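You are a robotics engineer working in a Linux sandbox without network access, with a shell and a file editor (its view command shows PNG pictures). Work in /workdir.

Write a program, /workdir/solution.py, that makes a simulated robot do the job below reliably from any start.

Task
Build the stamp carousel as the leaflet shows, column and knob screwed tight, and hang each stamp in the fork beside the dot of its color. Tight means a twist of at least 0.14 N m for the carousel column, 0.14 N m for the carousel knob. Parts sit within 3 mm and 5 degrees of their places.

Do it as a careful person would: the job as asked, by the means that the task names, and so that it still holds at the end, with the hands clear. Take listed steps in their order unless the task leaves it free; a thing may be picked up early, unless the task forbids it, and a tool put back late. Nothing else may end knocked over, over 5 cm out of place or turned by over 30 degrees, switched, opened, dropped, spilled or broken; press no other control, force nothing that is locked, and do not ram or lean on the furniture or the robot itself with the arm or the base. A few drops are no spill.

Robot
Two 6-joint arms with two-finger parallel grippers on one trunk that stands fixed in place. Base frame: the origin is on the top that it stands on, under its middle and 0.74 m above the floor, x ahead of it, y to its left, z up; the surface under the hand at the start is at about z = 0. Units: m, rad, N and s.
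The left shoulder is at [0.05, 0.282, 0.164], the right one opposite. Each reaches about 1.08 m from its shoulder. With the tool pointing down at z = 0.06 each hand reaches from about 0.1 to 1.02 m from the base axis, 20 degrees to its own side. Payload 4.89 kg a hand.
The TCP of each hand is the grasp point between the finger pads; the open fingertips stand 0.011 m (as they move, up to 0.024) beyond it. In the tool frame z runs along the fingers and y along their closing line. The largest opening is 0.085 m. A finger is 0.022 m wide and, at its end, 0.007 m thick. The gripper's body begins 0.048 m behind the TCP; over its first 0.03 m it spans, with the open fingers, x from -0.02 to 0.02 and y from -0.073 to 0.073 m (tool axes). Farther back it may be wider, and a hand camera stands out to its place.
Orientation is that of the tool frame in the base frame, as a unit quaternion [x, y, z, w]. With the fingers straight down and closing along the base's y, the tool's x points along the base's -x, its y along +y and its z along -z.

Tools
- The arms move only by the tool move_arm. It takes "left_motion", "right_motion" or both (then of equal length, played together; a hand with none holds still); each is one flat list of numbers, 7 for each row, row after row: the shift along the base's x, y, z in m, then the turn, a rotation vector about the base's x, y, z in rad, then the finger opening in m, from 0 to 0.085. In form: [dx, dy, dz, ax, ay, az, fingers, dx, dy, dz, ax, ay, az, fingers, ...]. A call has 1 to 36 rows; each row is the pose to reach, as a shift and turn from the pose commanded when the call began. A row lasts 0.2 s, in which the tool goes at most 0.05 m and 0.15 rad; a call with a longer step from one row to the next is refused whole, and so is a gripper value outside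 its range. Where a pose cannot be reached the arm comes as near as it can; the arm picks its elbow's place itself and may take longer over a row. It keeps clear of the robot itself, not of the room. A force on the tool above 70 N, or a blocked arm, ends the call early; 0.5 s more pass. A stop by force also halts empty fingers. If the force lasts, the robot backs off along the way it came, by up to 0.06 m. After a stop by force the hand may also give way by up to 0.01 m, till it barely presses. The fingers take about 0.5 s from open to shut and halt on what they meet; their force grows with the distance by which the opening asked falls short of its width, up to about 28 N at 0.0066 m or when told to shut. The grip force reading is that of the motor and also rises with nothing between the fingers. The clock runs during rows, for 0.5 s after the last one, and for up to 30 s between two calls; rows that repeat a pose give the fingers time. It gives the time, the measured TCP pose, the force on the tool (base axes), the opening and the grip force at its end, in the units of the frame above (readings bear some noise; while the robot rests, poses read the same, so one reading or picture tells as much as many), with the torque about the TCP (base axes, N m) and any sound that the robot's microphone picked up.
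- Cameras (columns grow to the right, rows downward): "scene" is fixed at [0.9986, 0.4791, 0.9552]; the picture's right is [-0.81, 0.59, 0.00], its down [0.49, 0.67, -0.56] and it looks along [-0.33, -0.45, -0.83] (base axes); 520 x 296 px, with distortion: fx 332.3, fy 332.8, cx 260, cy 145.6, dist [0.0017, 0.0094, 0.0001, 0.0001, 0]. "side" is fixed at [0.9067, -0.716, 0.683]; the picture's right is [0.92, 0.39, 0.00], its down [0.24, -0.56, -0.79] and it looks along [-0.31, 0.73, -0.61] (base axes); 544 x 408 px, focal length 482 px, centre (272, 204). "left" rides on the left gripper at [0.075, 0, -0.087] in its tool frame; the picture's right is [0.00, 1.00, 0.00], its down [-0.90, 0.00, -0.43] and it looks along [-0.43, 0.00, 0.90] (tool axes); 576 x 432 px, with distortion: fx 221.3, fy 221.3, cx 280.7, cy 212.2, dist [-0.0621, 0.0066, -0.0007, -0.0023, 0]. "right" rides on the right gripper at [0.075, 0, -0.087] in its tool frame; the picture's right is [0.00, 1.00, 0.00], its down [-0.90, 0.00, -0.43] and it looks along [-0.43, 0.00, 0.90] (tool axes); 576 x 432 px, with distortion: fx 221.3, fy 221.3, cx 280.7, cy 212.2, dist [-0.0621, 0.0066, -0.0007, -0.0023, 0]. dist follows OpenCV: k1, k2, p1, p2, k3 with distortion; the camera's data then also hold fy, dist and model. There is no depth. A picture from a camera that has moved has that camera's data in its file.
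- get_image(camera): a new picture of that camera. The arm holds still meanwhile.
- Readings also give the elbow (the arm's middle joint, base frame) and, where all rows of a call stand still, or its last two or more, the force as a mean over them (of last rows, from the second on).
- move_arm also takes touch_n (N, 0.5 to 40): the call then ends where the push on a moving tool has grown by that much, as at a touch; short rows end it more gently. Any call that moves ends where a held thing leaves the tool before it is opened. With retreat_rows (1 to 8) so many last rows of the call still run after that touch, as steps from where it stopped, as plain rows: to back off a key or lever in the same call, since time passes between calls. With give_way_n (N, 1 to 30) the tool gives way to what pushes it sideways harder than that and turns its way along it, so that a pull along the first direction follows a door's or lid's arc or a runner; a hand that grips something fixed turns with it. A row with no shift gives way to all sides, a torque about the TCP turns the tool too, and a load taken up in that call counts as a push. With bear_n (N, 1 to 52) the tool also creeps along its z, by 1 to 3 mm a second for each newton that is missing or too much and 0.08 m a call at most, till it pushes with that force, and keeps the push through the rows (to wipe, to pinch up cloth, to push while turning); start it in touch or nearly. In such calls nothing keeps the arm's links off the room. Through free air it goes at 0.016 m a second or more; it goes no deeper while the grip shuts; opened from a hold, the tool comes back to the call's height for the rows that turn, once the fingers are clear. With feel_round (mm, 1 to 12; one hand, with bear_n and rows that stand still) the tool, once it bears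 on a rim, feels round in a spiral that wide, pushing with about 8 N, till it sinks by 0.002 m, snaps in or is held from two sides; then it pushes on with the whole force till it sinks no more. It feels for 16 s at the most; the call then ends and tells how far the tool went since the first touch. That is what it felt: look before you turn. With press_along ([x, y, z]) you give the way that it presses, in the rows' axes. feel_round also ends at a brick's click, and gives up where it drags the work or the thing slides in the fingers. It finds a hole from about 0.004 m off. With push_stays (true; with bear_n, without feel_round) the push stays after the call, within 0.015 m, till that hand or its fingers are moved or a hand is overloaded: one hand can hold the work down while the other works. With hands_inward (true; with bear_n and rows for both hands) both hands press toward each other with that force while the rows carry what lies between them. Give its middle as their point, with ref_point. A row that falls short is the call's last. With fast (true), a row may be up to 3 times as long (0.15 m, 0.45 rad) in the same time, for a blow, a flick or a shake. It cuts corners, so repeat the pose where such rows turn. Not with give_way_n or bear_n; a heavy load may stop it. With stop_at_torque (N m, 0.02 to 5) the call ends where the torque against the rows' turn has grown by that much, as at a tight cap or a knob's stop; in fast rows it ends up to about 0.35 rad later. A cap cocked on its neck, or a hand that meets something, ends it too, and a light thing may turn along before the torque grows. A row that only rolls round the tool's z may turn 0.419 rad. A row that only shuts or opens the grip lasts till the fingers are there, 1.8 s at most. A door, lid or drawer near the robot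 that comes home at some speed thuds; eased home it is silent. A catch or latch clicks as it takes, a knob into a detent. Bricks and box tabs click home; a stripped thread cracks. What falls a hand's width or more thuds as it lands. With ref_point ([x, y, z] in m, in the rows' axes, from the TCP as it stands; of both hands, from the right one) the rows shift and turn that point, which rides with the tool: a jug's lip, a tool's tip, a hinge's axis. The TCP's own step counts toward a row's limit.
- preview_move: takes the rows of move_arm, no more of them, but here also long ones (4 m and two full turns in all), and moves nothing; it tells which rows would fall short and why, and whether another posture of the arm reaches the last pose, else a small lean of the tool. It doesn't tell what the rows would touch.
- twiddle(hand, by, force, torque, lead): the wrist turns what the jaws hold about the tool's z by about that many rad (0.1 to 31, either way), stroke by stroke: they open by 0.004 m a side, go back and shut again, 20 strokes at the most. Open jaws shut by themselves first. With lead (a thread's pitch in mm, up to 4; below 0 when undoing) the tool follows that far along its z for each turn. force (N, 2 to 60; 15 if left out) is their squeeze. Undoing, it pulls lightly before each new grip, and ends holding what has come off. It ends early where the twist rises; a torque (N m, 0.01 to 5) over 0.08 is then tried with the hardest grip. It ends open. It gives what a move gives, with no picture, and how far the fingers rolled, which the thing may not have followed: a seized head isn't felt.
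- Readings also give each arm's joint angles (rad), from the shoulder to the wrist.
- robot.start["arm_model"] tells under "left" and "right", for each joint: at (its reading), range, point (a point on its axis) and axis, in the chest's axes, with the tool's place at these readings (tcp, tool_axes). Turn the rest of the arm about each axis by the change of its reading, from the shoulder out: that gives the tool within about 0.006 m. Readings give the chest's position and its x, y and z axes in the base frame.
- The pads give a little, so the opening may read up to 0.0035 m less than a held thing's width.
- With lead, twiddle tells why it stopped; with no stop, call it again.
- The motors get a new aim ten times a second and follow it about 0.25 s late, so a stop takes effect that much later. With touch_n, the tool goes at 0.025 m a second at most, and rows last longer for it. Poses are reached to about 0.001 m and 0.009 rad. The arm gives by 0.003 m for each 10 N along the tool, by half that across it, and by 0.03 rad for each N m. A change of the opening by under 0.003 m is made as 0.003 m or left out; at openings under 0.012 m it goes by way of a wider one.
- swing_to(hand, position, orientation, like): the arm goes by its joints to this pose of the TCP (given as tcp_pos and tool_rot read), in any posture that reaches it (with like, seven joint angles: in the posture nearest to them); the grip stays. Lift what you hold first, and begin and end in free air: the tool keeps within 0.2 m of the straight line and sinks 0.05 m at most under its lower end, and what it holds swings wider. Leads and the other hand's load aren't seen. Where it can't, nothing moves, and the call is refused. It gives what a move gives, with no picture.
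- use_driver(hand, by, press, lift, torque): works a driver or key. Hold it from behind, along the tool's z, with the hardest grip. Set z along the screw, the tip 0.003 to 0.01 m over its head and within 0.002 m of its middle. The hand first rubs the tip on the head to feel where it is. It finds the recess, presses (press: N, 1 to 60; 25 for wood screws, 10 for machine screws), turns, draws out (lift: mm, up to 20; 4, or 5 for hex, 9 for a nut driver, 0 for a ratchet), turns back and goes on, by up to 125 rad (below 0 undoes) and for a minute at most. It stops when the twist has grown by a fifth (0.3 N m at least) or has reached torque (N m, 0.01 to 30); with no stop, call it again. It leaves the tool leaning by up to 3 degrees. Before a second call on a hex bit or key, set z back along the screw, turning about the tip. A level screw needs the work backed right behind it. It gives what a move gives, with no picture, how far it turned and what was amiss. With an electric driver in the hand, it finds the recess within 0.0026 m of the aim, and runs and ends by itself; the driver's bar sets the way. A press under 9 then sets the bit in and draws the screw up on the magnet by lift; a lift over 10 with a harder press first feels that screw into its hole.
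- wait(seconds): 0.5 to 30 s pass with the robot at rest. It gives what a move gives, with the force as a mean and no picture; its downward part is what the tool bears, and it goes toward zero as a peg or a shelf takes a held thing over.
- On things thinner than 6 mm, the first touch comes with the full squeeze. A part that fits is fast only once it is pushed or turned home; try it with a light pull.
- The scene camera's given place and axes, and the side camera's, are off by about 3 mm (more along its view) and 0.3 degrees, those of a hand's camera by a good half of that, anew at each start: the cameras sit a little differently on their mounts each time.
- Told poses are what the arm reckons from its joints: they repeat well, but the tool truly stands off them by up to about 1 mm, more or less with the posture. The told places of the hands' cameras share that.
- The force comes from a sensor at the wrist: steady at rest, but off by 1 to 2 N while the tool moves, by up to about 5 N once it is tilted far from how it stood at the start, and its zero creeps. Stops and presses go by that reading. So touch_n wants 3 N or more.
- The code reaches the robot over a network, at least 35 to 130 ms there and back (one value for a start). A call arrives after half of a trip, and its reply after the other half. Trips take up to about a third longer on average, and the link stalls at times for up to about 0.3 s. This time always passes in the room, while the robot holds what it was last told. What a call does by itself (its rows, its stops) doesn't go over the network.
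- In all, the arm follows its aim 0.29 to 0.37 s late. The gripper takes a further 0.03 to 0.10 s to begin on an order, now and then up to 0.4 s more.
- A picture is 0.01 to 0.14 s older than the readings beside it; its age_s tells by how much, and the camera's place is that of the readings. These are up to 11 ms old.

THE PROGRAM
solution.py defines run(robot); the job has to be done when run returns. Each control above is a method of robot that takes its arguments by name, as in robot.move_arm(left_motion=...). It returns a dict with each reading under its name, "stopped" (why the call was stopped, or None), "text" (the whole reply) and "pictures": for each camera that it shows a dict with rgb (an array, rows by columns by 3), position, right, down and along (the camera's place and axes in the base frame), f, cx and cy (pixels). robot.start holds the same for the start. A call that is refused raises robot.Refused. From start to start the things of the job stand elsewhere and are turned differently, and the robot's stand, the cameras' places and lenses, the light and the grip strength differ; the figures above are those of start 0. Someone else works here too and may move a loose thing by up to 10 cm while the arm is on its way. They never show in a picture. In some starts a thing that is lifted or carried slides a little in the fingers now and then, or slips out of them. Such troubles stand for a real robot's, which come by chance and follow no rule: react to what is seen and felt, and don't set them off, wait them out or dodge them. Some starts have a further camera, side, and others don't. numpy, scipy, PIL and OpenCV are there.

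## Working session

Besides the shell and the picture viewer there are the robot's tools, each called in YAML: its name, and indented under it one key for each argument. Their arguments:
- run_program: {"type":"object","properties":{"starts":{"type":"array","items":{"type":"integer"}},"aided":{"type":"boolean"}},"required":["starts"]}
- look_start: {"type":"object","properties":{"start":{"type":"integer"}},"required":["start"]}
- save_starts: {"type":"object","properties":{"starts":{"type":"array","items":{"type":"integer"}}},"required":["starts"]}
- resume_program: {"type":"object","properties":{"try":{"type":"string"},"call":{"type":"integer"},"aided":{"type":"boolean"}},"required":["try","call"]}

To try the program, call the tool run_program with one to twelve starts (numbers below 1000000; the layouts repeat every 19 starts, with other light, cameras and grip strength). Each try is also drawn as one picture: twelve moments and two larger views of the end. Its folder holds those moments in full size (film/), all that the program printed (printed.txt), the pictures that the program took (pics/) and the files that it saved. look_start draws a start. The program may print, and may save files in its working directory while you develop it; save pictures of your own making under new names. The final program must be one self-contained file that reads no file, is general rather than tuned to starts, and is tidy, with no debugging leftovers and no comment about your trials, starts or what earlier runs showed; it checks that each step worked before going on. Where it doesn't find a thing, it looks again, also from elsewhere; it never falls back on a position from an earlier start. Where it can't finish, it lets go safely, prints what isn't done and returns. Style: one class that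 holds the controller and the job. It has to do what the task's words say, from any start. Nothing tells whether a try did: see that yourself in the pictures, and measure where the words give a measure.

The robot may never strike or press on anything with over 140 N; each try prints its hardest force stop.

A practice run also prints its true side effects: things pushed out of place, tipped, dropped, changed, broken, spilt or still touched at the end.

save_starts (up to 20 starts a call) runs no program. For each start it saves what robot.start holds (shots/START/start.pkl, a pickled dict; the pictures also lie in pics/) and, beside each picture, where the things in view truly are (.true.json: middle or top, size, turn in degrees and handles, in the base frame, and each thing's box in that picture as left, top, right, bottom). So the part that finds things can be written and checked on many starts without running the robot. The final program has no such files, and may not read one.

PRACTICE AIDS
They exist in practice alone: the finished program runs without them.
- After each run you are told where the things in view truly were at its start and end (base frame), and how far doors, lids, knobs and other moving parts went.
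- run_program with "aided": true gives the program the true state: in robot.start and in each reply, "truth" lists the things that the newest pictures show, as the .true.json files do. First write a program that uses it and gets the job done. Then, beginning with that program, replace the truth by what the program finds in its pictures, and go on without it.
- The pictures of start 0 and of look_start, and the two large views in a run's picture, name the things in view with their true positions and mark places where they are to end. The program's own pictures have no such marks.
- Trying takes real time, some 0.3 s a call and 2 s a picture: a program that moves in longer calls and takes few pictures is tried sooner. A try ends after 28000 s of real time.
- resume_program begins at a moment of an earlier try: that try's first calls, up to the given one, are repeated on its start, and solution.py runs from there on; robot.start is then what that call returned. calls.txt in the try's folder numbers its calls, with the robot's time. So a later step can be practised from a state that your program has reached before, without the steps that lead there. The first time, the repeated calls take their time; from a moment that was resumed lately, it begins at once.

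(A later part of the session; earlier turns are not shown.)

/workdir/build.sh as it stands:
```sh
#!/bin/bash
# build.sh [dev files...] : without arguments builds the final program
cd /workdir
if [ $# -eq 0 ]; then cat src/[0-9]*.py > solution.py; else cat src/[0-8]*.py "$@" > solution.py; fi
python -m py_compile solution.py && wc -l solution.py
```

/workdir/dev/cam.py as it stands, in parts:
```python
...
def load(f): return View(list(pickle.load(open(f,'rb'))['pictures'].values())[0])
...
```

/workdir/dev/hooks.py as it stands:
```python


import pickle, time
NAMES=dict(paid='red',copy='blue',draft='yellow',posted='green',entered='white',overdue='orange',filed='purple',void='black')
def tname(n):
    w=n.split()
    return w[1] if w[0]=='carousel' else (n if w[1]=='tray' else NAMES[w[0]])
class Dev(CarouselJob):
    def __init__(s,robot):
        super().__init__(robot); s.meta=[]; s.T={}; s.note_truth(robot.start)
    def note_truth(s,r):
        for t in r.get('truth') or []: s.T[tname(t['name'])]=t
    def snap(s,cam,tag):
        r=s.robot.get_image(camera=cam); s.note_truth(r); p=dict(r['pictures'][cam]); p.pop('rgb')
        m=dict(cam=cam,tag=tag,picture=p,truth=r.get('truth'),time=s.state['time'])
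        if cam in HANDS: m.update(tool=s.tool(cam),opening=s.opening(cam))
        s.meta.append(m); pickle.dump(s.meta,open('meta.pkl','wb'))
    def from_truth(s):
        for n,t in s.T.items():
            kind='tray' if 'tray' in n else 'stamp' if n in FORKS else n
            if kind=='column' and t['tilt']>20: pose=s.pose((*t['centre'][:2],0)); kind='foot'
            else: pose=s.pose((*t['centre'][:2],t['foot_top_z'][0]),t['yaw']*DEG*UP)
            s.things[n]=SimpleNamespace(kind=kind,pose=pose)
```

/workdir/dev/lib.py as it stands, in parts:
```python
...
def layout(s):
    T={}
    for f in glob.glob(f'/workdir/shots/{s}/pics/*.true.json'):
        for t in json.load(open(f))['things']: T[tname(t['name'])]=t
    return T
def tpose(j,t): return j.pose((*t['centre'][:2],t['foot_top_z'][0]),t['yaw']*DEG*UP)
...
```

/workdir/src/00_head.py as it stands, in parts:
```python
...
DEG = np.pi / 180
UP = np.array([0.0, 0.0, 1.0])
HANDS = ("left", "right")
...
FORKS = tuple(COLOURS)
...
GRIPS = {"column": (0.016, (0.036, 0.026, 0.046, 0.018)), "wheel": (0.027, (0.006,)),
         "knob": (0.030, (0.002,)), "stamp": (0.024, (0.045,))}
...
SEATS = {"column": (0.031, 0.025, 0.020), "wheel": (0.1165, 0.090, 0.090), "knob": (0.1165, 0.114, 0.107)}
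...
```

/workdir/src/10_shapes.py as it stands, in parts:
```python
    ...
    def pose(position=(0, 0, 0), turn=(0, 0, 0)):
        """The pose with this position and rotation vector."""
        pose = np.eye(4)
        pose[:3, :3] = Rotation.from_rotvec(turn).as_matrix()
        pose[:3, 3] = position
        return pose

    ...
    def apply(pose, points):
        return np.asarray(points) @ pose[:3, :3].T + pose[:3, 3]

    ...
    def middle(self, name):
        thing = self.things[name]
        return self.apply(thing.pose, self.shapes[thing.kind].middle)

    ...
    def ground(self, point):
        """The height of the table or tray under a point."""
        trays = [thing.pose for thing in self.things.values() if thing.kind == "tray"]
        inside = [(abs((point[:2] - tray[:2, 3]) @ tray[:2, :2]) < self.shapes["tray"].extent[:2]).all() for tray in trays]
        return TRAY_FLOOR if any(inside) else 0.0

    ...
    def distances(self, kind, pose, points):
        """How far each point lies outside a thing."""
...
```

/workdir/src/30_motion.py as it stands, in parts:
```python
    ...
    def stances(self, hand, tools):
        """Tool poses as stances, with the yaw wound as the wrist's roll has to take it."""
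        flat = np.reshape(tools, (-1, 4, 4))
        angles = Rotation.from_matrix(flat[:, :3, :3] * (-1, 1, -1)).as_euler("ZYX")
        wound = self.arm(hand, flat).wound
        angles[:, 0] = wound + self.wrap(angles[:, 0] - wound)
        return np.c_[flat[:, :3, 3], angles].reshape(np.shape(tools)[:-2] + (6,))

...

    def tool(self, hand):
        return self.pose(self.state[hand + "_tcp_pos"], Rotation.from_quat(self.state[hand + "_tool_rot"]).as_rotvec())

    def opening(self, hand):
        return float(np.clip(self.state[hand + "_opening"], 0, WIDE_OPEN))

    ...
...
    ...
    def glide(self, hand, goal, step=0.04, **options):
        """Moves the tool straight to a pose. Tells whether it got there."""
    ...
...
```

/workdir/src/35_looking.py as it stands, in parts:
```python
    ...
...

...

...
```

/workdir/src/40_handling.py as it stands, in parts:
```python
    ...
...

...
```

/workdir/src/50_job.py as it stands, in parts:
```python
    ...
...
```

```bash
        wanted = np.log(np.array(list(COLOURS.values())) + 25) @ OPPONENTS
        return np.nan_to_num(tints - np.nanmean(tints, 0)) @ (wanted - wanted.mean(0)).T

    def sort_stamps(self, views):
        """Names the stamps after the colours of their handles."""
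        handle = self.heading(np.arange(12) * 30 * DEG) * 0.007 + 0.056 * UP
        stamps = [self.things[name] for name in FORKS]
        tints = [self.tint(name, self.shown(name, views) or views, self.apply(self.things[name].pose, handle)) for name in FORKS]
        for stamp, colour in zip(*linear_sum_assignment(self.likeness(np.array(tints)), maximize=True)):
            self.things[FORKS[colour]] = stamps[stamp]

    def turn_to_dots(self, pose, views):
        """The same pose of the wheel, with its x towards the first of the leaflet's dots."""
        dot = self.heading(np.arange(8) * 45 * DEG) * 0.004 + (0.039, 0, 0.004)
        forks = pose @ self.spins(8)
        likeness = self.likeness(np.array([self.tint("wheel", views, self.apply(fork, dot)) for fork in forks]))
        return forks[np.argmax([np.trace(np.roll(likeness, -first, 0)) for first in range(8)])]

    def turn_to_label(self, name, views):
        """Turns a stamp's pose so that its label is on the side of -y. Tells whether both long sides were seen."""
        stamp, woodiness = self.things[name], []
        for side in (-1, 1):
            points = self.apply(stamp.pose, [(x * MM, side * 0.012, z * MM) for x in range(-15, 16, 3) for z in (8, 10, 12)])
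            facing = [view for view in views if side * stamp.pose[:3, 1] @ self.unit(view.camera[:3, 3] - points[16]) > 0.2]
            woodiness.append(self.tint(name, facing, points)[1:] @ (0.4, 1) if facing else np.nan)
        if woodiness[0] > woodiness[1]:
            stamp.pose = stamp.pose @ self.pose(turn=np.pi * UP)
        return not np.isnan(woodiness).any()
E
cat > src/30_motion.py <<'E'

    # ------------------------------------------------------------------ the arms and the room round them

    @staticmethod
    def fingertip(opening):
        """How far the fingertips stand beyond the TCP."""
        return np.sqrt(0.0575 ** 2 - (opening / 2 - 0.0055) ** 2) - 0.033

    @staticmethod
    def tool_poses(stances):
        stances = np.asarray(stances, float)
        flat = stances.reshape(-1, 6)
        poses = np.tile(np.eye(4), (len(flat), 1, 1))
        poses[:, :3, :3] = Rotation.from_euler("ZYX", flat[:, 3:]).as_matrix() * (-1, 1, -1)
        poses[:, :3, 3] = flat[:, :3]
        return poses.reshape(stances.shape[:-1] + (4, 4))

    def stances(self, hand, tools):
        """Tool poses as stances, with the yaw wound as the wrist's roll has to take it."""
        flat = np.reshape(tools, (-1, 4, 4))
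        angles = Rotation.from_matrix(flat[:, :3, :3] * (-1, 1, -1)).as_euler("ZYX")
        wound = self.arm(hand, flat).wound
        angles[:, 0] = wound + self.wrap(angles[:, 0] - wound)
        return np.c_[flat[:, :3, 3], angles].reshape(np.shape(tools)[:-2] + (6,))

    def raised(self, poses, height):
        return self.pose(height * UP) @ poses

    def tool(self, hand):
        return self.pose(self.state[hand + "_tcp_pos"], Rotation.from_quat(self.state[hand + "_tool_rot"]).as_rotvec())

    def opening(self, hand):
        return float(np.clip(self.state[hand + "_opening"], 0, WIDE_OPEN))

    def arm(self, hand, tools):
        """Inverse kinematics, elbow up: spheres along the links, and whether each pose is in reach."""
        side = 1 if hand == "right" else -1
        shoulder = np.array(SHOULDER) * (1, -side, 1)
        along = tools[:, :3, 2]
        wrist = tools[:, :3, 3] - 0.242 * along
        span = np.linalg.norm((wrist - shoulder)[:, :2], axis=1)
        swing = self.bearing(wrist - shoulder) - side * np.arcsin(0.134 / np.maximum(span, 0.134))
        ahead = self.heading(swing)
        inward = side * np.cross(UP, ahead)
        pitch_axis = side * self.unit(np.cross(along, inward))
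        middle_wrist = wrist - 0.1 * pitch_axis
        first_wrist = middle_wrist - 0.127 * inward
        forward, height = ((first_wrist - shoulder) * ahead).sum(1), first_wrist[:, 2] - shoulder[2]
        stretch = np.hypot(forward, height)
        lift = np.arctan2(height, forward) + np.arccos(np.clip((0.425 ** 2 - 0.392 ** 2 + stretch ** 2) / (0.85 * stretch), -1, 1))
        elbow = shoulder + 0.425 * (np.cos(lift)[:, None] * ahead + np.sin(lift)[:, None] * UP)
        roll = np.arctan2(-(tools[:, :3, 1] * pitch_axis).sum(1), -(tools[:, :3, 0] * pitch_axis).sum(1))
        links = ((shoulder + 0.038 * inward, shoulder + 0.158 * inward, 0.06, 4),
                 (shoulder + 0.138 * inward, elbow + 0.138 * inward, 0.052, 16),
                 (elbow + 0.138 * inward, elbow, 0.06, 3), (elbow, first_wrist, 0.047, 10),
                 (first_wrist - 0.03 * inward, middle_wrist, 0.05, 4), (middle_wrist - 0.04 * pitch_axis, wrist, 0.05, 4),
                 (wrist - 0.04 * along, wrist + 0.08 * along, 0.05, 4))
        return SimpleNamespace(
            centres=np.concatenate([np.linspace(a, b, count, axis=1) for a, b, _, count in links], 1),
            radii=np.concatenate([np.full(count, radius) for _, _, radius, count in links]), wound=swing + roll,
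            in_reach=(span > 0.17) & (stretch > 0.15) & (stretch < 0.79) & (lift < 170 * DEG) & (abs(roll) < 2.9))

    def hand_spheres(self, opening):
        """Rows of (x, y, z, radius) in the tool frame: the finger pads, their links, the palm and the camera."""
        inner, tip = opening / 2, self.fingertip(opening)
        pads = [(sx * x, sy * (inner + y), tip - back, radius) for sx in (-1, 1) for sy in (-1, 1)
                for x, y, back, radius in ((0.007, 0.004, 0.004, 0.005), (0.005, 0.005, 0.016, 0.008), (0.005, 0.007, 0.03, 0.009))]
        links = [(0, sy * y, z, radius) for sy in (-1, 1)
                 for y, z, radius in ((inner + 0.01, tip - 0.045, 0.017), (inner + 0.022, tip - 0.054, 0.018), (0.045, -0.072, 0.026))]
        body = [(0, 0, -0.08, 0.036), (0, 0, -0.115, 0.046), (0.075, 0, -0.098, 0.034), (0.045, 0, -0.125, 0.03)]
        return np.array(pads + links + body)

    def spheres(self, hand, tools, opening):
        """Spheres that cover an arm and its hand at each of these poses, from the shoulder out."""
        arm, hand_rows = self.arm(hand, tools), self.hand_spheres(opening)[::-1]
        centres = np.einsum("nij,kj->nki", tools[:, :3, :3], hand_rows[:, :3]) + tools[:, None, :3, 3]
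        return np.concatenate([arm.centres, centres], 1), np.r_[arm.radii, hand_rows[:, 3]], arm.in_reach

    @staticmethod
    def apart(centres, radii, other_centres, other_radii):
        """The least gap between two sets of spheres, pose by pose."""
        squares = (centres ** 2).sum(-1)[:, :, None] + (other_centres ** 2).sum(-1)[:, None] - 2 * centres @ other_centres.swapaxes(1, 2)
        return (np.sqrt(np.maximum(squares, 0)) - radii[:, None] - other_radii).min((1, 2))

    def clearance(self, hand, tools, opening, ignore=()):
        """The gap, up to 0.04 m, that an arm and its load leave at each pose; -1 out of reach."""
        flat = np.reshape(tools, (-1, 4, 4))
        centres, radii, in_reach = self.spheres(hand, flat, opening)
        upper_arm, forearm, wrist_and_hand, all_but_pads = slice(20), slice(20, None), slice(37, None), slice(-12)
        other = HANDS[hand == "left"]
        stand = self.distances("stand", np.eye(4), centres[:, forearm].reshape(-1, 3)).reshape(len(flat), -1) - radii[forearm]
        gaps = np.min([
            np.minimum((centres[..., 2] - radii)[:, all_but_pads].min(1) - TRAY_FLOOR, 0.04), stand.min(1),
            self.apart(centres[:, upper_arm], radii[upper_arm], centres[:, wrist_and_hand], radii[wrist_and_hand]) - 0.01,
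            self.apart(centres, radii, *self.spheres(other, self.parking[other][None], WIDE_OPEN)[:2]) - 0.02], 0)
        if self.held and hand == self.holder:
            load = self.apply(self.grip, self.shapes[self.things[self.held].kind].hull)
            centres = np.concatenate([centres, np.einsum("nij,kj->nki", flat[:, :3, :3], load) + flat[:, None, :3, 3]], 1)
            radii = np.r_[radii, np.full(len(load), 0.002)]
        for name, thing in self.things.items():
            if name == self.held or name in ignore:
                continue
            shape = self.shapes[thing.kind]
            local = (centres - thing.pose[:3, 3]) @ thing.pose[:3, :3] - shape.middle
            which, sphere = np.nonzero((abs(local) - shape.extent).max(-1) < radii + 0.04)
            if len(which):
                np.minimum.at(gaps, which, self.distances(thing.kind, thing.pose, centres[which, sphere]) - radii[sphere])
        return np.where(in_reach, gaps, -1).reshape(np.shape(tools)[:-2])

    # ------------------------------------------------------------------ moving

    @staticmethod
    def steps(start, goal, step, turn):
        """Evenly spaced stances after a start, up to a goal."""
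        count = max(np.linalg.norm((goal - start)[:3]) / step, abs(goal - start)[3:].sum() / turn, 1)
        return np.linspace(start, goal, int(np.ceil(count)) + 1)[1:]

    def command(self, hand, shifts, **options):
        """Moves a hand by these rows of shifts and turns. Tells whether it went on to the end."""
        rows = np.c_[shifts, np.full(len(shifts), self.fingers[hand])]
        self.state = self.robot.move_arm(**{hand + "_motion": rows.ravel().tolist()}, **options)
        if self.held and hand == self.holder:
            name, part = self.held, self.things[self.held]
            part.pose = self.tool(hand) @ self.grip
            if self.opening(hand) < GRIPS[part.kind][0] / 3:
                self.held = None
                self.fallen.add(name)
                raise RuntimeError(f"the {self.title(name)} slipped out of the fingers")
        return not self.state["stopped"]

    def glide(self, hand, goal, step=0.04, **options):
        """Moves the tool straight to a pose. Tells whether it got there."""
        tools = self.tool_poses(self.steps(*self.stances(hand, [self.tool(hand), goal]), step, 0.13))
        while len(tools):
            start = self.tool(hand)
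            turns = Rotation.from_matrix(tools[:, :3, :3] @ start[:3, :3].T).as_rotvec()
            count = min(34, np.argmax(np.r_[np.linalg.norm(turns, axis=1) > 2.8, True]))
            rows = np.c_[tools[:count, :3, 3] - start[:3, 3], turns[:count]]
            tools = tools[count:]
            if not self.command(hand, rows if len(tools) else np.vstack([rows, rows[-1], rows[-1]]), **options):
                return False
        return self.mismatch(self.tool(hand), goal)[0] < 0.004

    def creep(self, hand, goal, step=0.004, touch=5):
        """Like glide, but slow, and stops at a touch."""
        return self.glide(hand, goal, step, touch_n=touch)

    def route(self, hand, goal, opening):
        """The corners of a short and roomy way up, across and down to a pose, or None."""
        start, end = self.stances(hand, [self.tool(hand), goal])
        least = min(0.004, self.clearance(hand, np.array([self.tool(hand), goal]), opening).min() - 0.003)
        detours = [np.zeros(2), *(self.heading(np.arange(6) * 60 * DEG)[:, :2] * 0.15)]
        best, best_cost = None, np.inf
        for detour, rise in itertools.product(detours, (0, 0.025, 0.05, 0.09, 0.15, 0.25)):
            cost = rise + np.linalg.norm(detour)
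            if cost >= best_cost:
                continue
            corners = np.array([start, start, (start + end) / 2, end, end])
            corners[1:4, 2] = max(start[2], end[2]) + rise
            corners[2, :2] += detour
            corners = corners if detour.any() else np.delete(corners, 2, 0)
            way = np.vstack([self.steps(a, b, 0.012, 0.1) for a, b in zip(corners, corners[1:])])
            gaps = self.clearance(hand, self.tool_poses(way), opening)
            cost += np.maximum(0.02 - gaps, 0).sum()
            if gaps.min() > max(least, -0.03) and cost < best_cost:
                best, best_cost = [self.tool_poses(b) for a, b in zip(corners, corners[1:]) if abs(b - a).max() > 1e-3], cost
        return best

    def travel(self, hand, goal, opening=None):
        """Takes a hand through free air to a pose, the other one parked. Empty fingers take the opening on the way."""
        other = HANDS[hand == "left"]
        if self.mismatch(self.tool(other), self.parking[other])[0] > 0.02:
            self.park(other)
        corners = self.route(hand, goal, max(self.opening(hand), opening or 0))
        if corners is None:
            raise RuntimeError(f"the {hand} hand has no free way")
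        for corner in corners:
            if not self.glide(hand, corner, 0.03 if self.held else 0.04, **({} if self.held else {})):
                raise RuntimeError(f"the {hand} hand was held up on its way")
        if opening is not None and abs(self.opening(hand) - opening) > 0.003:
            self.set_fingers(hand, opening)

    def park(self, hand):
        self.travel(hand, self.parking[hand], WIDE_OPEN)

    def choose_parking(self, hand):
        """Moves a hand to where it keeps best out of the other one's way, and has it wait there from now on."""
        side = 1 if hand == "left" else -1
        shoulder = np.array(SHOULDER) * (1, side, 0)
        tools = self.tool_poses([(*(shoulder + reach * self.heading(side * angle * DEG) + 0.36 * UP), 0, 0, 0)
                                 for angle in range(-45, 16, 5) for reach in (0.45, 0.55, 0.65, 0.75)])
        centres, radii, _ = self.spheres(hand, tools, WIDE_OPEN)
        distance = (np.linalg.norm((centres - self.middle("foot"))[..., :2], axis=-1) - radii)[:, 20:].min(1)
        merit = distance + 30 * np.minimum(self.clearance(hand, tools, WIDE_OPEN), 0.015)
        for tool in tools[np.argsort(-merit)]:
            if self.route(hand, tool, WIDE_OPEN) is not None:
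                self.parking[hand] = tool
                break
        self.park(hand)

    def set_fingers(self, hand, opening):
        self.fingers[hand] = opening
        self.command(hand, np.zeros((3, 6)))
E
sed -i 's/, \*\*({} if self.held else {}))/)/' src/30_motion.py
cat > src/35_looking.py <<'E'

    # ------------------------------------------------------------------ looking

    def viewpoints(self, hand, point, azimuth, distance):
        """Tool poses, the best first, from which the hand's camera sees a point while it looks along an azimuth."""
        options = np.array(list(itertools.product(
            np.array([0, -15, 15, -35, 35, -60, 60, 180]) * DEG, np.array([0, -15, 20, 45]) * DEG, (0, -0.5, 0.5), (1, 1.25, 1.6))))
        turn, tilt, aside, farther = options.T
        tools = self.tool_poses(np.c_[np.zeros((len(options), 3)), azimuth + turn, tilt, np.zeros(len(options))])
        sight = self.unit(np.c_[np.full(len(options), -0.42), aside, np.ones(len(options))])
        tools[:, :3, 3] = point - np.einsum("nij,nj->ni", tools[:, :3, :3], CAMERA + sight * (distance * farther)[:, None])
        wanted = self.unit(0.42 * self.heading(azimuth) - UP)
        astray = np.linalg.norm(np.einsum("nij,nj->ni", tools[:, :3, :3], sight) - wanted, axis=1)
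        gaps = self.clearance(hand, tools, WIDE_OPEN)
        cost = 2 * astray + 0.5 * abs(tilt) + 0.5 * abs(aside) + farther - 40 * np.minimum(gaps, 0.025)
        order = np.argsort(cost)
        return tools[order][gaps[order] > 0.006]

    def view_of(self, hand, point, azimuth, distance):
        """A view of a point along about this azimuth, or None where the hand can't get one."""
        for tool in self.viewpoints(hand, point, azimuth, distance)[:4]:
            if self.route(hand, tool, WIDE_OPEN) is not None:
                self.travel(hand, tool, WIDE_OPEN)
                return self.photograph(hand)
        return None

    def look_round(self, hand, point, azimuth, count, distance):
        """Views of a point from evenly spaced sides, taken in the order that winds the wrist least."""
        yaw = self.stances(hand, self.tool(hand))[3]
        azimuths = np.sort(self.wrap(azimuth + np.arange(count) * 2 * np.pi / count))
        azimuths = azimuths if abs(azimuths[0] - yaw) < abs(azimuths[-1] - yaw) else azimuths[::-1]
        views = [self.view_of(hand, point, angle, distance) for angle in azimuths]
        return [view for view in views if view]

    def nearest_hand(self, point):
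        """The hand that gets the better look at a point."""
        counts = [len(self.viewpoints(hand, point, 0.0, 0.3)) for hand in HANDS]
        own = int(point[1] < 0)
        return HANDS[own if 2 * counts[own] >= counts[1 - own] else 1 - own]

    def locate(self, hand, name):
        """Takes a close look at a thing from opposite sides; where it isn't there, looks for it further afield."""
        thing = self.things[name]
        for _ in range(3):
            before = self.middle(name)
            across = self.bearing(thing.pose[:3, 1] if self.upright(name) else thing.pose[:3, 2] @ [[0, 1, 0], [-1, 0, 0], [0, 0, 1]])
            azimuth = across if thing.kind == "stamp" or not self.upright(name) else 90 * DEG
            views = self.look_round(hand, before, azimuth, 2, 0.23)
            self.track_others(name, views)
            if not views or not self.track(name, views):
                self.seek(name)
            elif np.linalg.norm(self.middle(name) - before) < 0.02:
                self.fallen.discard(name)
                if thing.kind != "stamp" or name in self.mounted or not self.upright(name) or self.turn_to_label(name, views):
                    return views
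        raise RuntimeError(f"the {self.title(name)} can't be made out")

    def seek(self, name):
        """Looks for a lost thing from higher up: round its last place, and then all over the work place."""
        last = self.middle(name) * (1, 1, 0)
        if name not in ("foot", *self.mounted):
            self.fallen.add(name)
        places = [last, *(last + 0.2 * self.heading(np.arange(4) * 90 * DEG))]
        for place in places + [self.middle(tray) for tray in ("first tray", "second tray") if tray in self.things]:
            views = self.look_round(self.nearest_hand(place), place, 45 * DEG, 4 if place is last else 2, 0.32)
            self.track_others(name, views)
            found = views and self.search(name, self.things[name].kind, views, place, 0.22)
            if found and name == self.anchor():
                self.track(name, views)
                return
            if found:
                self.things[name].pose = found[0][1]
                return
        raise RuntimeError(f"the {self.title(name)} is nowhere to be seen")

    # ------------------------------------------------------------------ the survey

    def overview(self):
        """Views of the whole work place: the hands look down and back from high over where they stand."""
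        views = [self.photograph("scene")]
        for hand in HANDS:
            wrist = np.r_[self.tool(hand)[:2, 3], 0.62]
            for tilt in (40 * DEG, 0):
                goal = self.tool_poses((0, 0, 0, 0, tilt, 0))
                goal[:3, 3] = wrist + 0.242 * goal[:3, 2]
                self.glide(hand, self.raised(self.tool(hand), max(0, 0.378 - self.tool(hand)[2, 3])))
                self.glide(hand, goal)
                views.append(self.photograph(hand))
            self.parking[hand] = self.tool(hand)
        return views

    def register(self, names, kind, regions, reach):
        """Gives the missing ones of these names to the best fits in the regions, each a centre and its views."""
        missing = [name for name in names if name not in self.things]
        if not missing:
            return
        found = [row for centre, views in regions if views for row in self.search(None, kind, views, centre, reach, 6 + len(missing))]
        for _, pose in sorted(found, key=lambda row: -row[0]):
            middle = self.apply(pose, self.shapes[kind].middle)
            twin = any(np.linalg.norm(middle - self.middle(name)) < self.shapes[kind].extent[:2].min() * 1.8
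                       for name in names if name in self.things)
            if missing and not twin and not self.overlaps(None, kind, pose):
                self.things[missing.pop(0)] = SimpleNamespace(kind=kind, pose=pose)

    def survey(self):
        """Finds all things of the job, and how the cameras sit on the hands."""
        whole = [((0.35, 0), self.overview())]
        self.register(["leaflet"], "leaflet", whole, 0.45)
        self.register(["first tray", "second tray"], "tray", whole, 0.5)
        self.register(["foot"], "foot", whole, 0.5)
        for place in itertools.product((0.5, 0.3), (0, 0.3, -0.3), [0]):
            if "foot" not in self.things:
                views = self.look_round(self.nearest_hand(np.array(place)), np.array(place), 90 * DEG, 2, 0.4)
                self.register(["foot"], "foot", [(place, views)], 0.25)
        if "foot" not in self.things:
            raise RuntimeError("the foot is nowhere to be seen")
        for hand in HANDS:
            self.choose_parking(hand)
        for hand in HANDS[::-1]:
            self.calibrate_on_foot(hand)
        self.find_parts()

    def calibrate_on_foot(self, hand):
        for _ in range(3):
            far = self.look_round(hand, self.middle("foot"), 0.0, 3, 0.34)
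            if not far or not self.track("foot", far[-1:]):
                self.seek("foot")
                continue
            views = far + self.look_round(hand, self.middle("foot"), 45 * DEG, 4, 0.24)
            foot = self.things["foot"]
            fits = [self.fit("foot", "foot", foot.pose, [view], self.spread("foot", foot.pose), 0.008) for view in views]
            if min(score for _, score in fits) > 0.3 and max(self.mismatch(pose, foot.pose)[0] for pose, _ in fits) < 0.012:
                return self.calibrate(hand, views)
        raise RuntimeError("the foot can't be made out")

    def find_parts(self):
        """Looks over the trays for the parts, and over the table round them while any is missing."""
        trays = [self.middle(name) * (1, 1, 0) for name in ("first tray", "second tray") if name in self.things]
        rounds = [sorted(trays, key=lambda place: -place[1])]
        rounds += [[place] for place in self.middle("foot") * (1, 1, 0) + 0.33 * self.heading(np.array([90, -90, 130, 50, -130, -50]) * DEG)]
        seen = []
        for places in rounds:
            regions = [(place, self.look_round(self.nearest_hand(place), place, 45 * DEG, 4, 0.34)) for place in places]
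            seen += [view for _, views in regions for view in views]
            for names, kind in ((["wheel"], "wheel"), (FORKS, "stamp"), (["column"], "column"), (["knob"], "knob")):
                self.register(names, kind, regions, 0.28)
            missing = [name for name in (*SEATS, *FORKS) if name not in self.things]
            if not missing:
                return self.sort_stamps(seen)
        raise RuntimeError(f"{len(missing)} of the parts are nowhere to be seen")
E
cat > src/40_handling.py <<'E'

    # ------------------------------------------------------------------ taking and putting down

    def grasps(self, name, leans):
        """Tool poses that take a part with the hand leaning by these angles, and a cost for each."""
        part = self.things[name]
        width, heights = GRIPS[part.kind]
        tip, upright = self.fingertip(width), self.upright(name)
        axis = UP if upright else part.pose[:3, 2]
        yaws = self.bearing(part.pose[:3, 1]) + np.arange(24) * 15 * DEG if upright else self.bearing(axis) + np.array([0, np.pi])
        tools, costs = [], []
        for yaw, lean, (rank, height) in itertools.product(yaws, np.array(leans) * DEG, enumerate(heights[:1] if upright else heights)):
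            tool = self.tool_poses((0, 0, 0, yaw, lean, 0))
            corners = self.apply(tool, [(-0.011, 0, tip), (0.011, 0, tip)])
            on_axis = self.apply(tool, (-0.009 * np.clip(lean / (35 * DEG), -1, 1) if upright else 0, 0, tip))
            beyond = ((on_axis - corners) @ axis).max() if upright else 0
            tool[:3, 3] = self.apply(part.pose, (0, 0, height + beyond)) - on_axis
            tool[2, 3] += 0 if upright else np.clip(self.ground(tool[:3, 3]) + 0.0025 - tool[2, 3] - corners[:, 2].min(), -0.006, 0.003)
            tools.append(tool)
            costs.append(0.1 * rank + (abs(lean) if upright else 0))
        return np.array(tools), np.array(costs)

    def room(self, hand, name, tools, ignore=()):
        """The gap that the hand leaves as it comes down to each of these poses and shuts on a part, or lets go of it."""
        width, ignore = GRIPS[self.things[name].kind][0], (name, *ignore)
        way = np.array([self.raised(tools, height) for height in (0, 0.012, 0.03, 0.06, 0.1)])
        return np.minimum(self.clearance(hand, way, width + 0.014, ignore).min(0), self.clearance(hand, tools, width, ignore))

    def plan(self, name, hands, leans, goals, ignore=()):
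        """The roomiest way to take a part and bring it to one of the goals, or None."""
        grasps, costs = self.grasps(name, leans)
        grips = np.linalg.inv(grasps) @ self.things[name].pose
        if name in FORKS and len(goals) == 1:
            costs = costs + 0.3 * (1 - grips[:, 0, 1])
        best = None
        for hand in hands:
            gaps = self.room(hand, name, grasps)
            far = np.linalg.norm(self.middle(name) - np.array(SHOULDER) * (1, 1 if hand == "left" else -1, 0))
            cost = costs + far + 0.008 / np.clip(gaps, 0.001, 0.012)
            for index in [index for index in np.argsort(cost) if gaps[index] > 0.001][:12]:
                if best and cost[index] + 0.008 / 0.012 >= best.cost:
                    break
                places = goals @ np.linalg.inv(grips[index])
                place_gaps = self.room(hand, name, places, ignore)
                winding = abs(self.stances(hand, places)[:, 3] - self.stances(hand, grasps[index])[3])
                total = np.where(place_gaps > 0.001, cost[index] + 0.008 / np.clip(place_gaps, 0.001, 0.012) + 0.01 * winding, np.inf)
                if total.min() < (best.cost if best else np.inf):
                    best = SimpleNamespace(cost=total.min(), hand=hand, grasp=grasps[index], goal=goals[total.argmin()])
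        return best

    def free_spots(self, name):
        """Level places among the things of the job where a part can stand clear, the roomiest first."""
        corners = [self.apply(thing.pose, self.shapes[thing.kind].hull) for thing in self.things.values() if thing.kind in ("tray", "foot")]
        table = cv2.convexHull(np.vstack(corners)[:, :2].astype(np.float32))
        footprint = self.shapes[self.things[name].kind].extent[:2].max()
        spots = self.middle("foot") * (1, 1, 0) + [(x, y, 0) for x, y in itertools.product(np.arange(-0.4, 0.4, 0.02), repeat=2)]
        spots = spots[[cv2.pointPolygonTest(table, (x, y), True) > footprint + 0.01 for x, y, _ in spots]]
        spots[:, 2] = [self.ground(spot) for spot in spots]
        gaps = np.full(len(spots), 0.07)
        for other, thing in self.things.items():
            if other != name:
                gap = np.min([self.distances(thing.kind, thing.pose, spots + z * UP) for z in (0.004, 0.05, 0.09)], 0) - footprint
                gaps = np.minimum(gaps, np.where(gap > 0.012, 0.07, gap) if thing.kind == "tray" else gap)
        above = self.tool_poses(np.c_[spots + 0.03 * UP, np.zeros((len(spots), 3))])
        reachable = np.max([self.clearance(hand, above, 0.04, (name,)) for hand in HANDS], 0)
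        merit = gaps + np.minimum(reachable, 0.02) * 3 - 0.05 * np.linalg.norm(spots - self.middle(name), axis=1)
        chosen = []
        for spot in spots[np.argsort(-merit)]:
            if len(chosen) < 5 and all(np.linalg.norm(spot - other) > 0.06 for other in chosen):
                chosen.append(spot)
        return np.array([self.pose(spot) @ spin for spot in chosen for spin in self.spins(8)])

    def plan_clearing(self, name, hands):
        """A way to bring a part to a free spot: to stand it up there if that can be done, else as it lies."""
        spots, part = self.free_spots(name), self.things[name]
        if self.upright(name):
            return self.plan(name, hands, (0, 15, -15, 30, -30, 45), spots)
        lying = self.pose(-self.middle(name) * (1, 1, 0) - self.ground(self.middle(name)) * UP) @ part.pose
        return self.plan(name, hands, (45, 38, 52), spots) or self.plan(name, hands, (0, 20, -20, 40), spots @ lying)

    def fetch(self, name, goals, ignore=()):
        """Takes up a part, with the hand straight above it, so that it can be brought to one of the goals.

        A part that lies, or that the hand can't come straight down on, is first stood on a free spot.
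        Gives the goal that was chosen.
        """
        def make_plan(hands):
            direct = self.plan(name, hands, (0,), goals(), ignore) if self.upright(name) else None
            return direct, direct or self.plan_clearing(name, hands)

        for _ in range(6):
            plan = None if name in self.fallen else make_plan(HANDS)[1]
            hand = plan.hand if plan else self.nearest_hand(self.middle(name))
            self.locate(hand, name)
            direct, plan = make_plan(HANDS)
            if plan is None:
                self.make_room(name)
            elif plan.hand == hand and self.take(hand, name, plan.grasp):
                if direct:
                    return plan.goal
                self.put_down(plan.goal)
        raise RuntimeError(f"the {self.title(name)} can't be taken")

    def make_room(self, name):
        """Moves the nearest loose part away from one that the hand can't get at."""
        loose = [other for other in (*SEATS, *FORKS) if other != name and other not in self.mounted]
        for other in sorted(loose, key=lambda other: np.linalg.norm(self.middle(other) - self.middle(name)))[:2]:
            plan = self.plan_clearing(other, HANDS)
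            if plan:
                self.locate(plan.hand, other)
                plan = self.plan_clearing(other, [plan.hand])
            if plan and self.take(plan.hand, other, plan.grasp):
                return self.put_down(plan.goal)
        raise RuntimeError(f"the hands can't get at the {self.title(name)}")

    def take(self, hand, name, grasp, lift=0.05):
        """Grips a part and lifts it. Gives False, with the hand above it, if it isn't where it was seen."""
        part = self.things[name]
        width = GRIPS[part.kind][0]
        top = self.apply(part.pose, self.shapes[part.kind].hull)[:, 2].max()
        self.travel(hand, self.raised(grasp, top + 0.045 - grasp[2, 3]), width + 0.014)
        views = [self.photograph(hand)]
        pose, score = self.fit(name, part.kind, part.pose, views, self.spread(part.kind, part.pose))
        if score < GOOD_FIT[part.kind] / 2 or np.linalg.norm(self.apply(pose, self.shapes[part.kind].middle) - self.middle(name)) > 0.004:
            return False
        if not self.creep(hand, grasp):
            raise RuntimeError(f"the fingers met something on their way to the {self.title(name)}")
        self.set_fingers(hand, 0)
        if abs(self.opening(hand) - width) > 0.004:
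            self.set_fingers(hand, width + 0.014)
            raise RuntimeError(f"the fingers missed the {self.title(name)}")
        grip = np.linalg.inv(self.tool(hand)) @ part.pose
        self.grip = self.pose((0, -self.apply(grip, GRIPS[part.kind][1][0] * UP)[1], 0)) @ grip
        self.held, self.holder = name, hand
        self.glide(hand, self.raised(self.tool(hand), lift), 0.01)
        return True

    def check_grip(self, view):
        """Corrects, from a view of the holding hand, how the part sits in the fingers."""
        part, tool = self.things[self.held], self.tool(self.holder)
        pose, score = self.fit(self.held, part.kind, part.pose, [view], (0.001, 0.0003, 0.001, 0.003, 0.01, 0.05), 0.003, tool[:3, :3])
        if score < GOOD_FIT[part.kind] or self.mismatch(pose, part.pose)[0] > 0.0015:
            guesses = [tool @ self.pose((x, 0, z)) @ self.grip for x in (-0.005, 0, 0.005) for z in (-0.004, 0.002, 0.008)]
            fits = [self.fit(self.held, part.kind, guess, [view], (0.004, 0.0003, 0.004, 0.003, 0.1, 0.1), 0.004, tool[:3, :3]) for guess in guesses]
            pose, score = max([(pose, score + 0.03), *fits], key=lambda row: row[1])
        if score > GOOD_FIT[part.kind] * 0.75:
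            part.pose, self.grip = pose, np.linalg.inv(tool) @ pose

    def holding_at(self, pose):
        """The tool pose that brings the held part to a pose."""
        return pose @ np.linalg.inv(self.grip)

    def let_go(self, margin=0.014):
        """Opens the fingers round the held part."""
        hand, width = self.holder, GRIPS[self.things[self.held].kind][0]
        self.held = None
        self.set_fingers(hand, width + margin)

    def withdraw(self, hand, height):
        """Takes the empty hand straight up till its TCP is at this height."""
        self.glide(hand, self.raised(self.tool(hand), max(0.0, height - self.tool(hand)[2, 3])), 0.012)

    def put_down(self, goal):
        """Sets the held part on the table or a tray, and lets go of it."""
        hand, name = self.holder, self.held
        self.travel(hand, self.holding_at(self.raised(goal, 0.04)))
        view = self.photograph(hand)
        self.check_grip(view)
        self.track_others(name, [view])
        if self.clearance(hand, self.holding_at(self.raised(goal, 0.008)), self.opening(hand)) < -0.001:
            raise RuntimeError(f"the spot for the {self.title(name)} is taken")
        self.creep(hand, self.holding_at(self.raised(goal, 0.008)))
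        self.creep(hand, self.holding_at(self.raised(goal, -0.008)), 0.001, 4)
        self.let_go()
        self.withdraw(hand, 0.15)
E
cat > src/50_job.py <<'E'

    # ------------------------------------------------------------------ the carousel

    def on_axis(self, height):
        """The upright pose at this height over the middle of the foot."""
        return self.pose((*self.things["foot"].pose[:2, 3], height))

    def seat(self, name):
        """Slips a part over its pin on the carousel's axis, and lets go of it."""
        meets, slipped, home = SEATS[name]
        plan = self.plan(name, HANDS, (0,), self.on_axis(slipped) @ self.spins(8), ("foot", *self.mounted))
        self.locate(plan.hand if plan else self.nearest_hand(self.middle(name)), "foot")
        goal = self.fetch(name, lambda: self.on_axis(slipped) @ self.spins(8), ("foot", *self.mounted))
        hand, spin = self.holder, self.pose(turn=self.bearing(goal[:3, 0]) * UP)
        for _ in range(3):
            axis = self.on_axis(0)
            self.travel(hand, self.holding_at(self.on_axis(meets + 0.03) @ spin))
            view = self.photograph(hand)
            self.check_grip(view)
            foot = self.things["foot"].pose
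            if not self.track("foot", [view]):
                raise RuntimeError("the foot isn't where it was")
            if self.mismatch(axis, self.on_axis(0))[0] < 0.004:
                self.things["foot"].pose = foot
                break
        for offset in (0, 0, 0):
            self.glide(hand, self.holding_at(self.on_axis(meets + 0.008) @ spin), 0.01)
            self.glide(hand, self.holding_at(self.on_axis(meets + 0.003) @ spin), 0.01)
            self.creep(hand, self.holding_at(self.on_axis(slipped - 0.004) @ spin), 0.001, 4)
            if self.things[name].pose[2, 3] > slipped + 0.001:
                self.command(hand, np.zeros((2, 6)), bear_n=8, feel_round=4)
                self.creep(hand, self.raised(self.tool(hand), slipped - 0.002 - self.things[name].pose[2, 3]), 0.001, 4)
            if self.things[name].pose[2, 3] < slipped + 0.0013:
                self.let_go(0.010)
                self.mounted.append(name)
                return hand
        raise RuntimeError(f"the {name} doesn't slip on")

    def screw_in(self, hand, name):
        """Turns a part that sits on its thread till it stops."""
        part = self.things[name]
        width, heights = GRIPS[name]
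        upright = self.tool_poses((0, 0, 0, self.stances(hand, self.tool(hand))[3], 0, 0))
        self.glide(hand, self.pose(self.apply(part.pose, heights[0] * UP) + self.fingertip(width) * UP) @ upright, 0.004)
        for _ in range(5):
            self.state = self.robot.twiddle(hand=hand, by=18, force=20, torque=0.1, lead=THREAD_PITCH[name])
            self.fingers[hand] = self.opening(hand)
            if "too hard" in self.state["text"] or "twist at the wrist rose" in self.state["text"]:
                part.pose = self.pose((*part.pose[:2, 3], SEATS[name][2]))
                return
        raise RuntimeError(f"the {name} doesn't screw in")

    def tighten(self, hand, name, grasp, width):
        """Turns a screwed-in part clockwise, from this grasp, till the twist is well past tight."""
        axis = self.things[name].pose[:3, 3]
        for torque in (0.23, 0.23, 0.2, 0.18):
            self.set_fingers(hand, width + 0.014)
            if not self.creep(hand, grasp):
                break
            self.set_fingers(hand, 0)
            turns = np.outer(np.arange(1, 21), (0, 0, 0, 0, 0, -2 * DEG))
            centre = (axis - self.tool(hand)[:3, 3]) * (1, 1, 0)
            stopped = not self.command(hand, turns, ref_point=centre.tolist(), stop_at_torque=torque)
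            if stopped:
                self.set_fingers(hand, width + 0.014)
                return
        raise RuntimeError(f"the {name} doesn't get tight")

    def mount_column(self):
        if "column" not in self.mounted:
            hand = self.seat("column")
            self.screw_in(hand, "column")
            self.withdraw(hand, 0.16)
        collar = []
        for yaw, lean in itertools.product(np.arange(24) * 15 * DEG, (-32 * DEG, 32 * DEG)):
            tool = self.tool_poses((0, 0, 0, yaw, lean, 0))
            tool[:3, 3] = self.on_axis(0.0225)[:3, 3] - self.apply(tool, (-0.011 * np.sign(lean), 0, self.fingertip(0.028)))
            collar.append(tool)
        collar = np.array(collar)
        about = self.on_axis(0)
        turned = [about @ self.pose(turn=-angle * DEG * UP) @ np.linalg.inv(about) @ collar for angle in (0, 20, 40)]
        gaps = np.min([self.room(hand, "column", tools, ("foot",)) for tools in turned], 0)
        winding = abs(self.stances(hand, collar)[:, 3] - self.stances(hand, self.tool(hand))[3])
        grasp = collar[np.argmax(np.minimum(gaps, 0.02) - 0.001 * winding)]
        grasp = self.pose((*(self.things["column"].pose - about)[:2, 3], 0)) @ grasp
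        self.travel(hand, self.raised(grasp, 0.11), 0.042)
        self.tighten(hand, "column", grasp, 0.028)
        self.withdraw(hand, 0.16)

    def mount_wheel(self):
        self.withdraw(self.seat("wheel"), 0.17)

    def mount_knob(self):
        hand = self.seat("knob")
        self.screw_in(hand, "knob")
        self.tighten(hand, "knob", self.tool(hand), 0.030)
        self.withdraw(hand, 0.18)

    # ------------------------------------------------------------------ the stamps

    def hanging(self, colour, outward=0.0, above=0.0):
        """The pose of a stamp in its fork, its label outward, or so far outward of and above that."""
        fork = self.things["wheel"].pose @ self.spins(8)[FORKS.index(colour)]
        return self.pose(self.apply(fork, (HANGING_RADIUS + outward, 0, 0)) + (above - 0.037) * UP, (self.bearing(fork[:3, 0]) + 90 * DEG) * UP)

    def hangs_well(self, colour):
        pose, wanted = self.things[colour].pose, self.hanging(colour, -0.0005)
        distance, angle = self.mismatch(pose, wanted)
        return distance < 0.0022 and angle < 3.8 * DEG

    def hang(self, colour):
        """Slides a stamp into its fork from outside, over the lips, and lowers it."""
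        self.fetch(colour, lambda: self.hanging(colour)[None], ("wheel",))
        hand = self.holder
        for above in (0.05, 0.0085):
            for _ in range(3):
                aim = self.hanging(colour, 0.038, above)
                if above > 0.01:
                    self.travel(hand, self.holding_at(aim))
                elif not self.creep(hand, self.holding_at(aim)):
                    raise RuntimeError(f"the {colour} stamp met something beside the wheel")
                view = self.photograph(hand)
                self.check_grip(view)
                if not self.track("wheel", [view]):
                    raise RuntimeError("the wheel isn't where it was")
                if self.mismatch(aim, self.hanging(colour, 0.038, above))[0] < 0.01:
                    break
        self.glide(hand, self.holding_at(self.hanging(colour, 0.030, 0.0085)), 0.004)
        if not self.creep(hand, self.holding_at(self.hanging(colour, 0, 0.0085)), 0.002, 4):
            self.creep(hand, self.holding_at(self.hanging(colour, 0.038, 0.0085)))
            raise RuntimeError(f"the {colour} stamp doesn't slide into its fork")
        self.creep(hand, self.holding_at(self.hanging(colour, 0, -0.0005)), 0.001, 3)
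        self.let_go(0.010)
        self.mounted.append(colour)
        self.withdraw(hand, 0.17)
        self.locate(hand, colour)

    # ------------------------------------------------------------------ the whole job

    @staticmethod
    def title(name):
        return name + " stamp" if name in FORKS else name

    def recover(self):
        """Brings the hands back into free air, with nothing in them."""
        if self.held:
            name, hand = self.held, self.holder
            self.creep(hand, self.raised(self.tool(hand), 0.03), touch=12)
            spots = self.free_spots(name)
            gaps = self.clearance(hand, self.holding_at(self.raised(spots, 0.02)), self.opening(hand))
            self.put_down(spots[np.argmax(np.minimum(gaps, 0.015))])
        for hand in HANDS:
            self.withdraw(hand, 0.18)

    def persevere(self, step, *arguments):
        """Does a step, with a fresh start after each setback. Tells whether it got done."""
        for attempt in range(4):
            try:
                if attempt:
                    self.recover()
                step(*arguments)
                return True
            except (RuntimeError, self.robot.Refused) as trouble:
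                print(f"Setback: {trouble}.")
        return False

    def work(self):
        steps = [(self.survey,), (self.mount_column,), (self.mount_wheel,), (self.mount_knob,)]
        steps += [(self.hang, colour) for colour in HANGING_ORDER]
        for step in steps:
            if not self.persevere(*step):
                print("Not done:", step[0].__name__, *step[1:])
                break
        for hand in HANDS:
            self.park(hand)
E
cat > src/90_tail.py <<'E'


def run(robot):
    CarouselJob(robot).work()
E
./build.sh
```

```text
1294 solution.py
```

```bash
cd /workdir
cd dev && cat > mock.py <<'E'
from lib import *
import traceback
class Refused(Exception): pass
class Bot:
    Refused=Refused
    def __init__(s,st): s.start={k:v for k,v in st.items() if k!='pictures'}; s.s=dict(s.start,stopped=None,text=''); s.t=0; s.worst=(1,'')
    def move_arm(s,**k):
        j=s.j; h='left' if 'left_motion' in k else 'right'; rows=np.array(k[h+'_motion']).reshape(-1,7); assert len(rows)<=36
        d=np.diff(np.vstack([np.zeros(7),rows]),axis=0); assert np.linalg.norm(d[:,:3],axis=1).max()<.0501
        s.t+=len(rows)*.2+.6; T=j.tool(h); s.s=dict(s.s,stopped=None)
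        if 'stop_at_torque' in k: s.s['stopped']='torque'; return s.s
        P=np.array([j.pose(T[:3,3]+r[:3],r[3:6])@j.pose(turn=Rotation.from_matrix(T[:3,:3]).as_rotvec()) for r in rows])
        if 'touch_n' in k and j.held:
            n=j.held; z=(P[-1]@j.grip); lo=j.apply(z,j.shapes[j.things[n].kind].points)[:,2].min(); fl=j.ground(z[:3,3])
            if n in SEATS and np.linalg.norm(z[:2,3]-j.things['foot'].pose[:2,3])<.003: fl=SEATS[n][1]; lo=z[2,3]
            if lo<fl: P[-1,2,3]+=fl-lo; s.s['stopped']='touch'
        if 'touch_n' not in k and len(rows)>4:
            ig=[n for n in j.things if np.linalg.norm((j.middle(n)-P[0,:3,3])[:2])<.04 or np.linalg.norm((j.middle(n)-P[-1,:3,3])[:2])<.04]
            g=j.clearance(h,P,j.opening(h),ig).min()
            if g<s.worst[0]: s.worst=(round(g,4),h,traceback.extract_stack()[-5].name,j.step)
        s.s[h+'_tcp_pos']=P[-1,:3,3]; s.s[h+'_tool_rot']=Rotation.from_matrix(P[-1,:3,:3]).as_quat()
        w=rows[-1,6]
        if w==0:
            n=j.held or min((n for n in j.things if j.things[n].kind in GRIPS),key=lambda n:j.distances(j.things[n].kind,j.things[n].pose,j.apply(P[-1],[(0,0,.02)]))[0]); w=GRIPS[j.things[n].kind][0]
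        s.s[h+'_opening']=w; return s.s
    def twiddle(s,**k): s.t+=80; return dict(s.s,text='too hard')
class Mock(CarouselJob):
    step=''
    def photograph(s,c): s.robot.t+=2; return 1
    def track(s,n,v): return True
    def track_others(s,n,v): pass
    def fit(s,n,k,g,*a): return g,.9
    def check_grip(s,v): pass
    def turn_to_label(s,n,v): return True
    def take(s,h,n,g,*a):
        s.step=n; t=s.stances(h,g)[4]/DEG; s.log.append(f'{n[:3]}:{h[0]}'+(f'{t:.0f}' if abs(t)>1 else '')+(f'[{r*1000:.0f}]' if (r:=s.room(h,n,g[None])[0])<.005 else '')); return super().take(h,n,g,*a)
    def survey(s):
        for h in HANDS: s.parking[h]=s.raised(s.tool(h),.378-s.tool(h)[2,3]); s.glide(h,s.parking[h])
        s.robot.worst=(1,'')
        for h in HANDS: s.choose_parking(h)
        for h in HANDS[::-1]: s.log.append(str(len(s.look_round(h,s.middle('foot'),0,3,.34)+s.look_round(h,s.middle('foot'),45*DEG,4,.24))))
        for n in ('first tray','second tray'): s.log.append(str(len(s.look_round(s.nearest_hand(s.middle(n)),s.middle(n),45*DEG,4,.34))))
if __name__=='__main__':
  K=pickle.load(open('known.pkl','rb')) if os.path.exists('known.pkl') else {}
  LF=pickle.load(open('/tmp/LF.pkl','rb'))
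  for L in map(int,sys.argv[1:]):
    t0=time.time(); b=Bot(pickle.load(open(f'/workdir/shots/{L}/start.pkl','rb'))); j=Mock(b); b.j=j; j.log=[]; T=layout(L)
    for n,t in T.items():
        kind='tray' if 'tray' in n else 'stamp' if n in FORKS else n; pose=tpose(j,t)
        if kind=='column' and t['tilt']>20: pose=j.pose((*t['centre'][:2],0),{0:-67,1:-158,6:27,9:-108,10:-128,12:133,18:91}.get(L,t['yaw'])*DEG*UP)@j.pose((-.048,0,.0185),(0,t['tilt']*DEG,0))
        j.things[{'stamp tray':'first tray','wheel tray':'second tray'}.get(n,n)]=SimpleNamespace(kind=kind,pose=pose)
    if L in LF: j.things['leaflet']=SimpleNamespace(kind='leaflet',pose=LF[L])
    if L in K: j.things=K[L]
    j.work(); print(L,' '.join(j.log),'| worst',b.worst,f't={b.t:.0f} cpu={time.time()-t0:.0f}',flush=True)
E
python mock.py 4 0 2>&1 | tail -20
```

```text
4 7 7 4 4 col:l whe:r kno:l red:l yel:l whi:l pur:l blu:r gre:r ora:l bla:l | worst (np.float64(-0.001), 'left', 'take', 'black') t=1178 cpu=7
0 7 7 4 4 col:l45 col:r whe:r kno:l red:l yel:l whi:l pur:l[3] blu:r gre:r ora:l bla:l | worst (np.float64(0.003), 'left', 'take', 'yellow') t=1214 cpu=8
```

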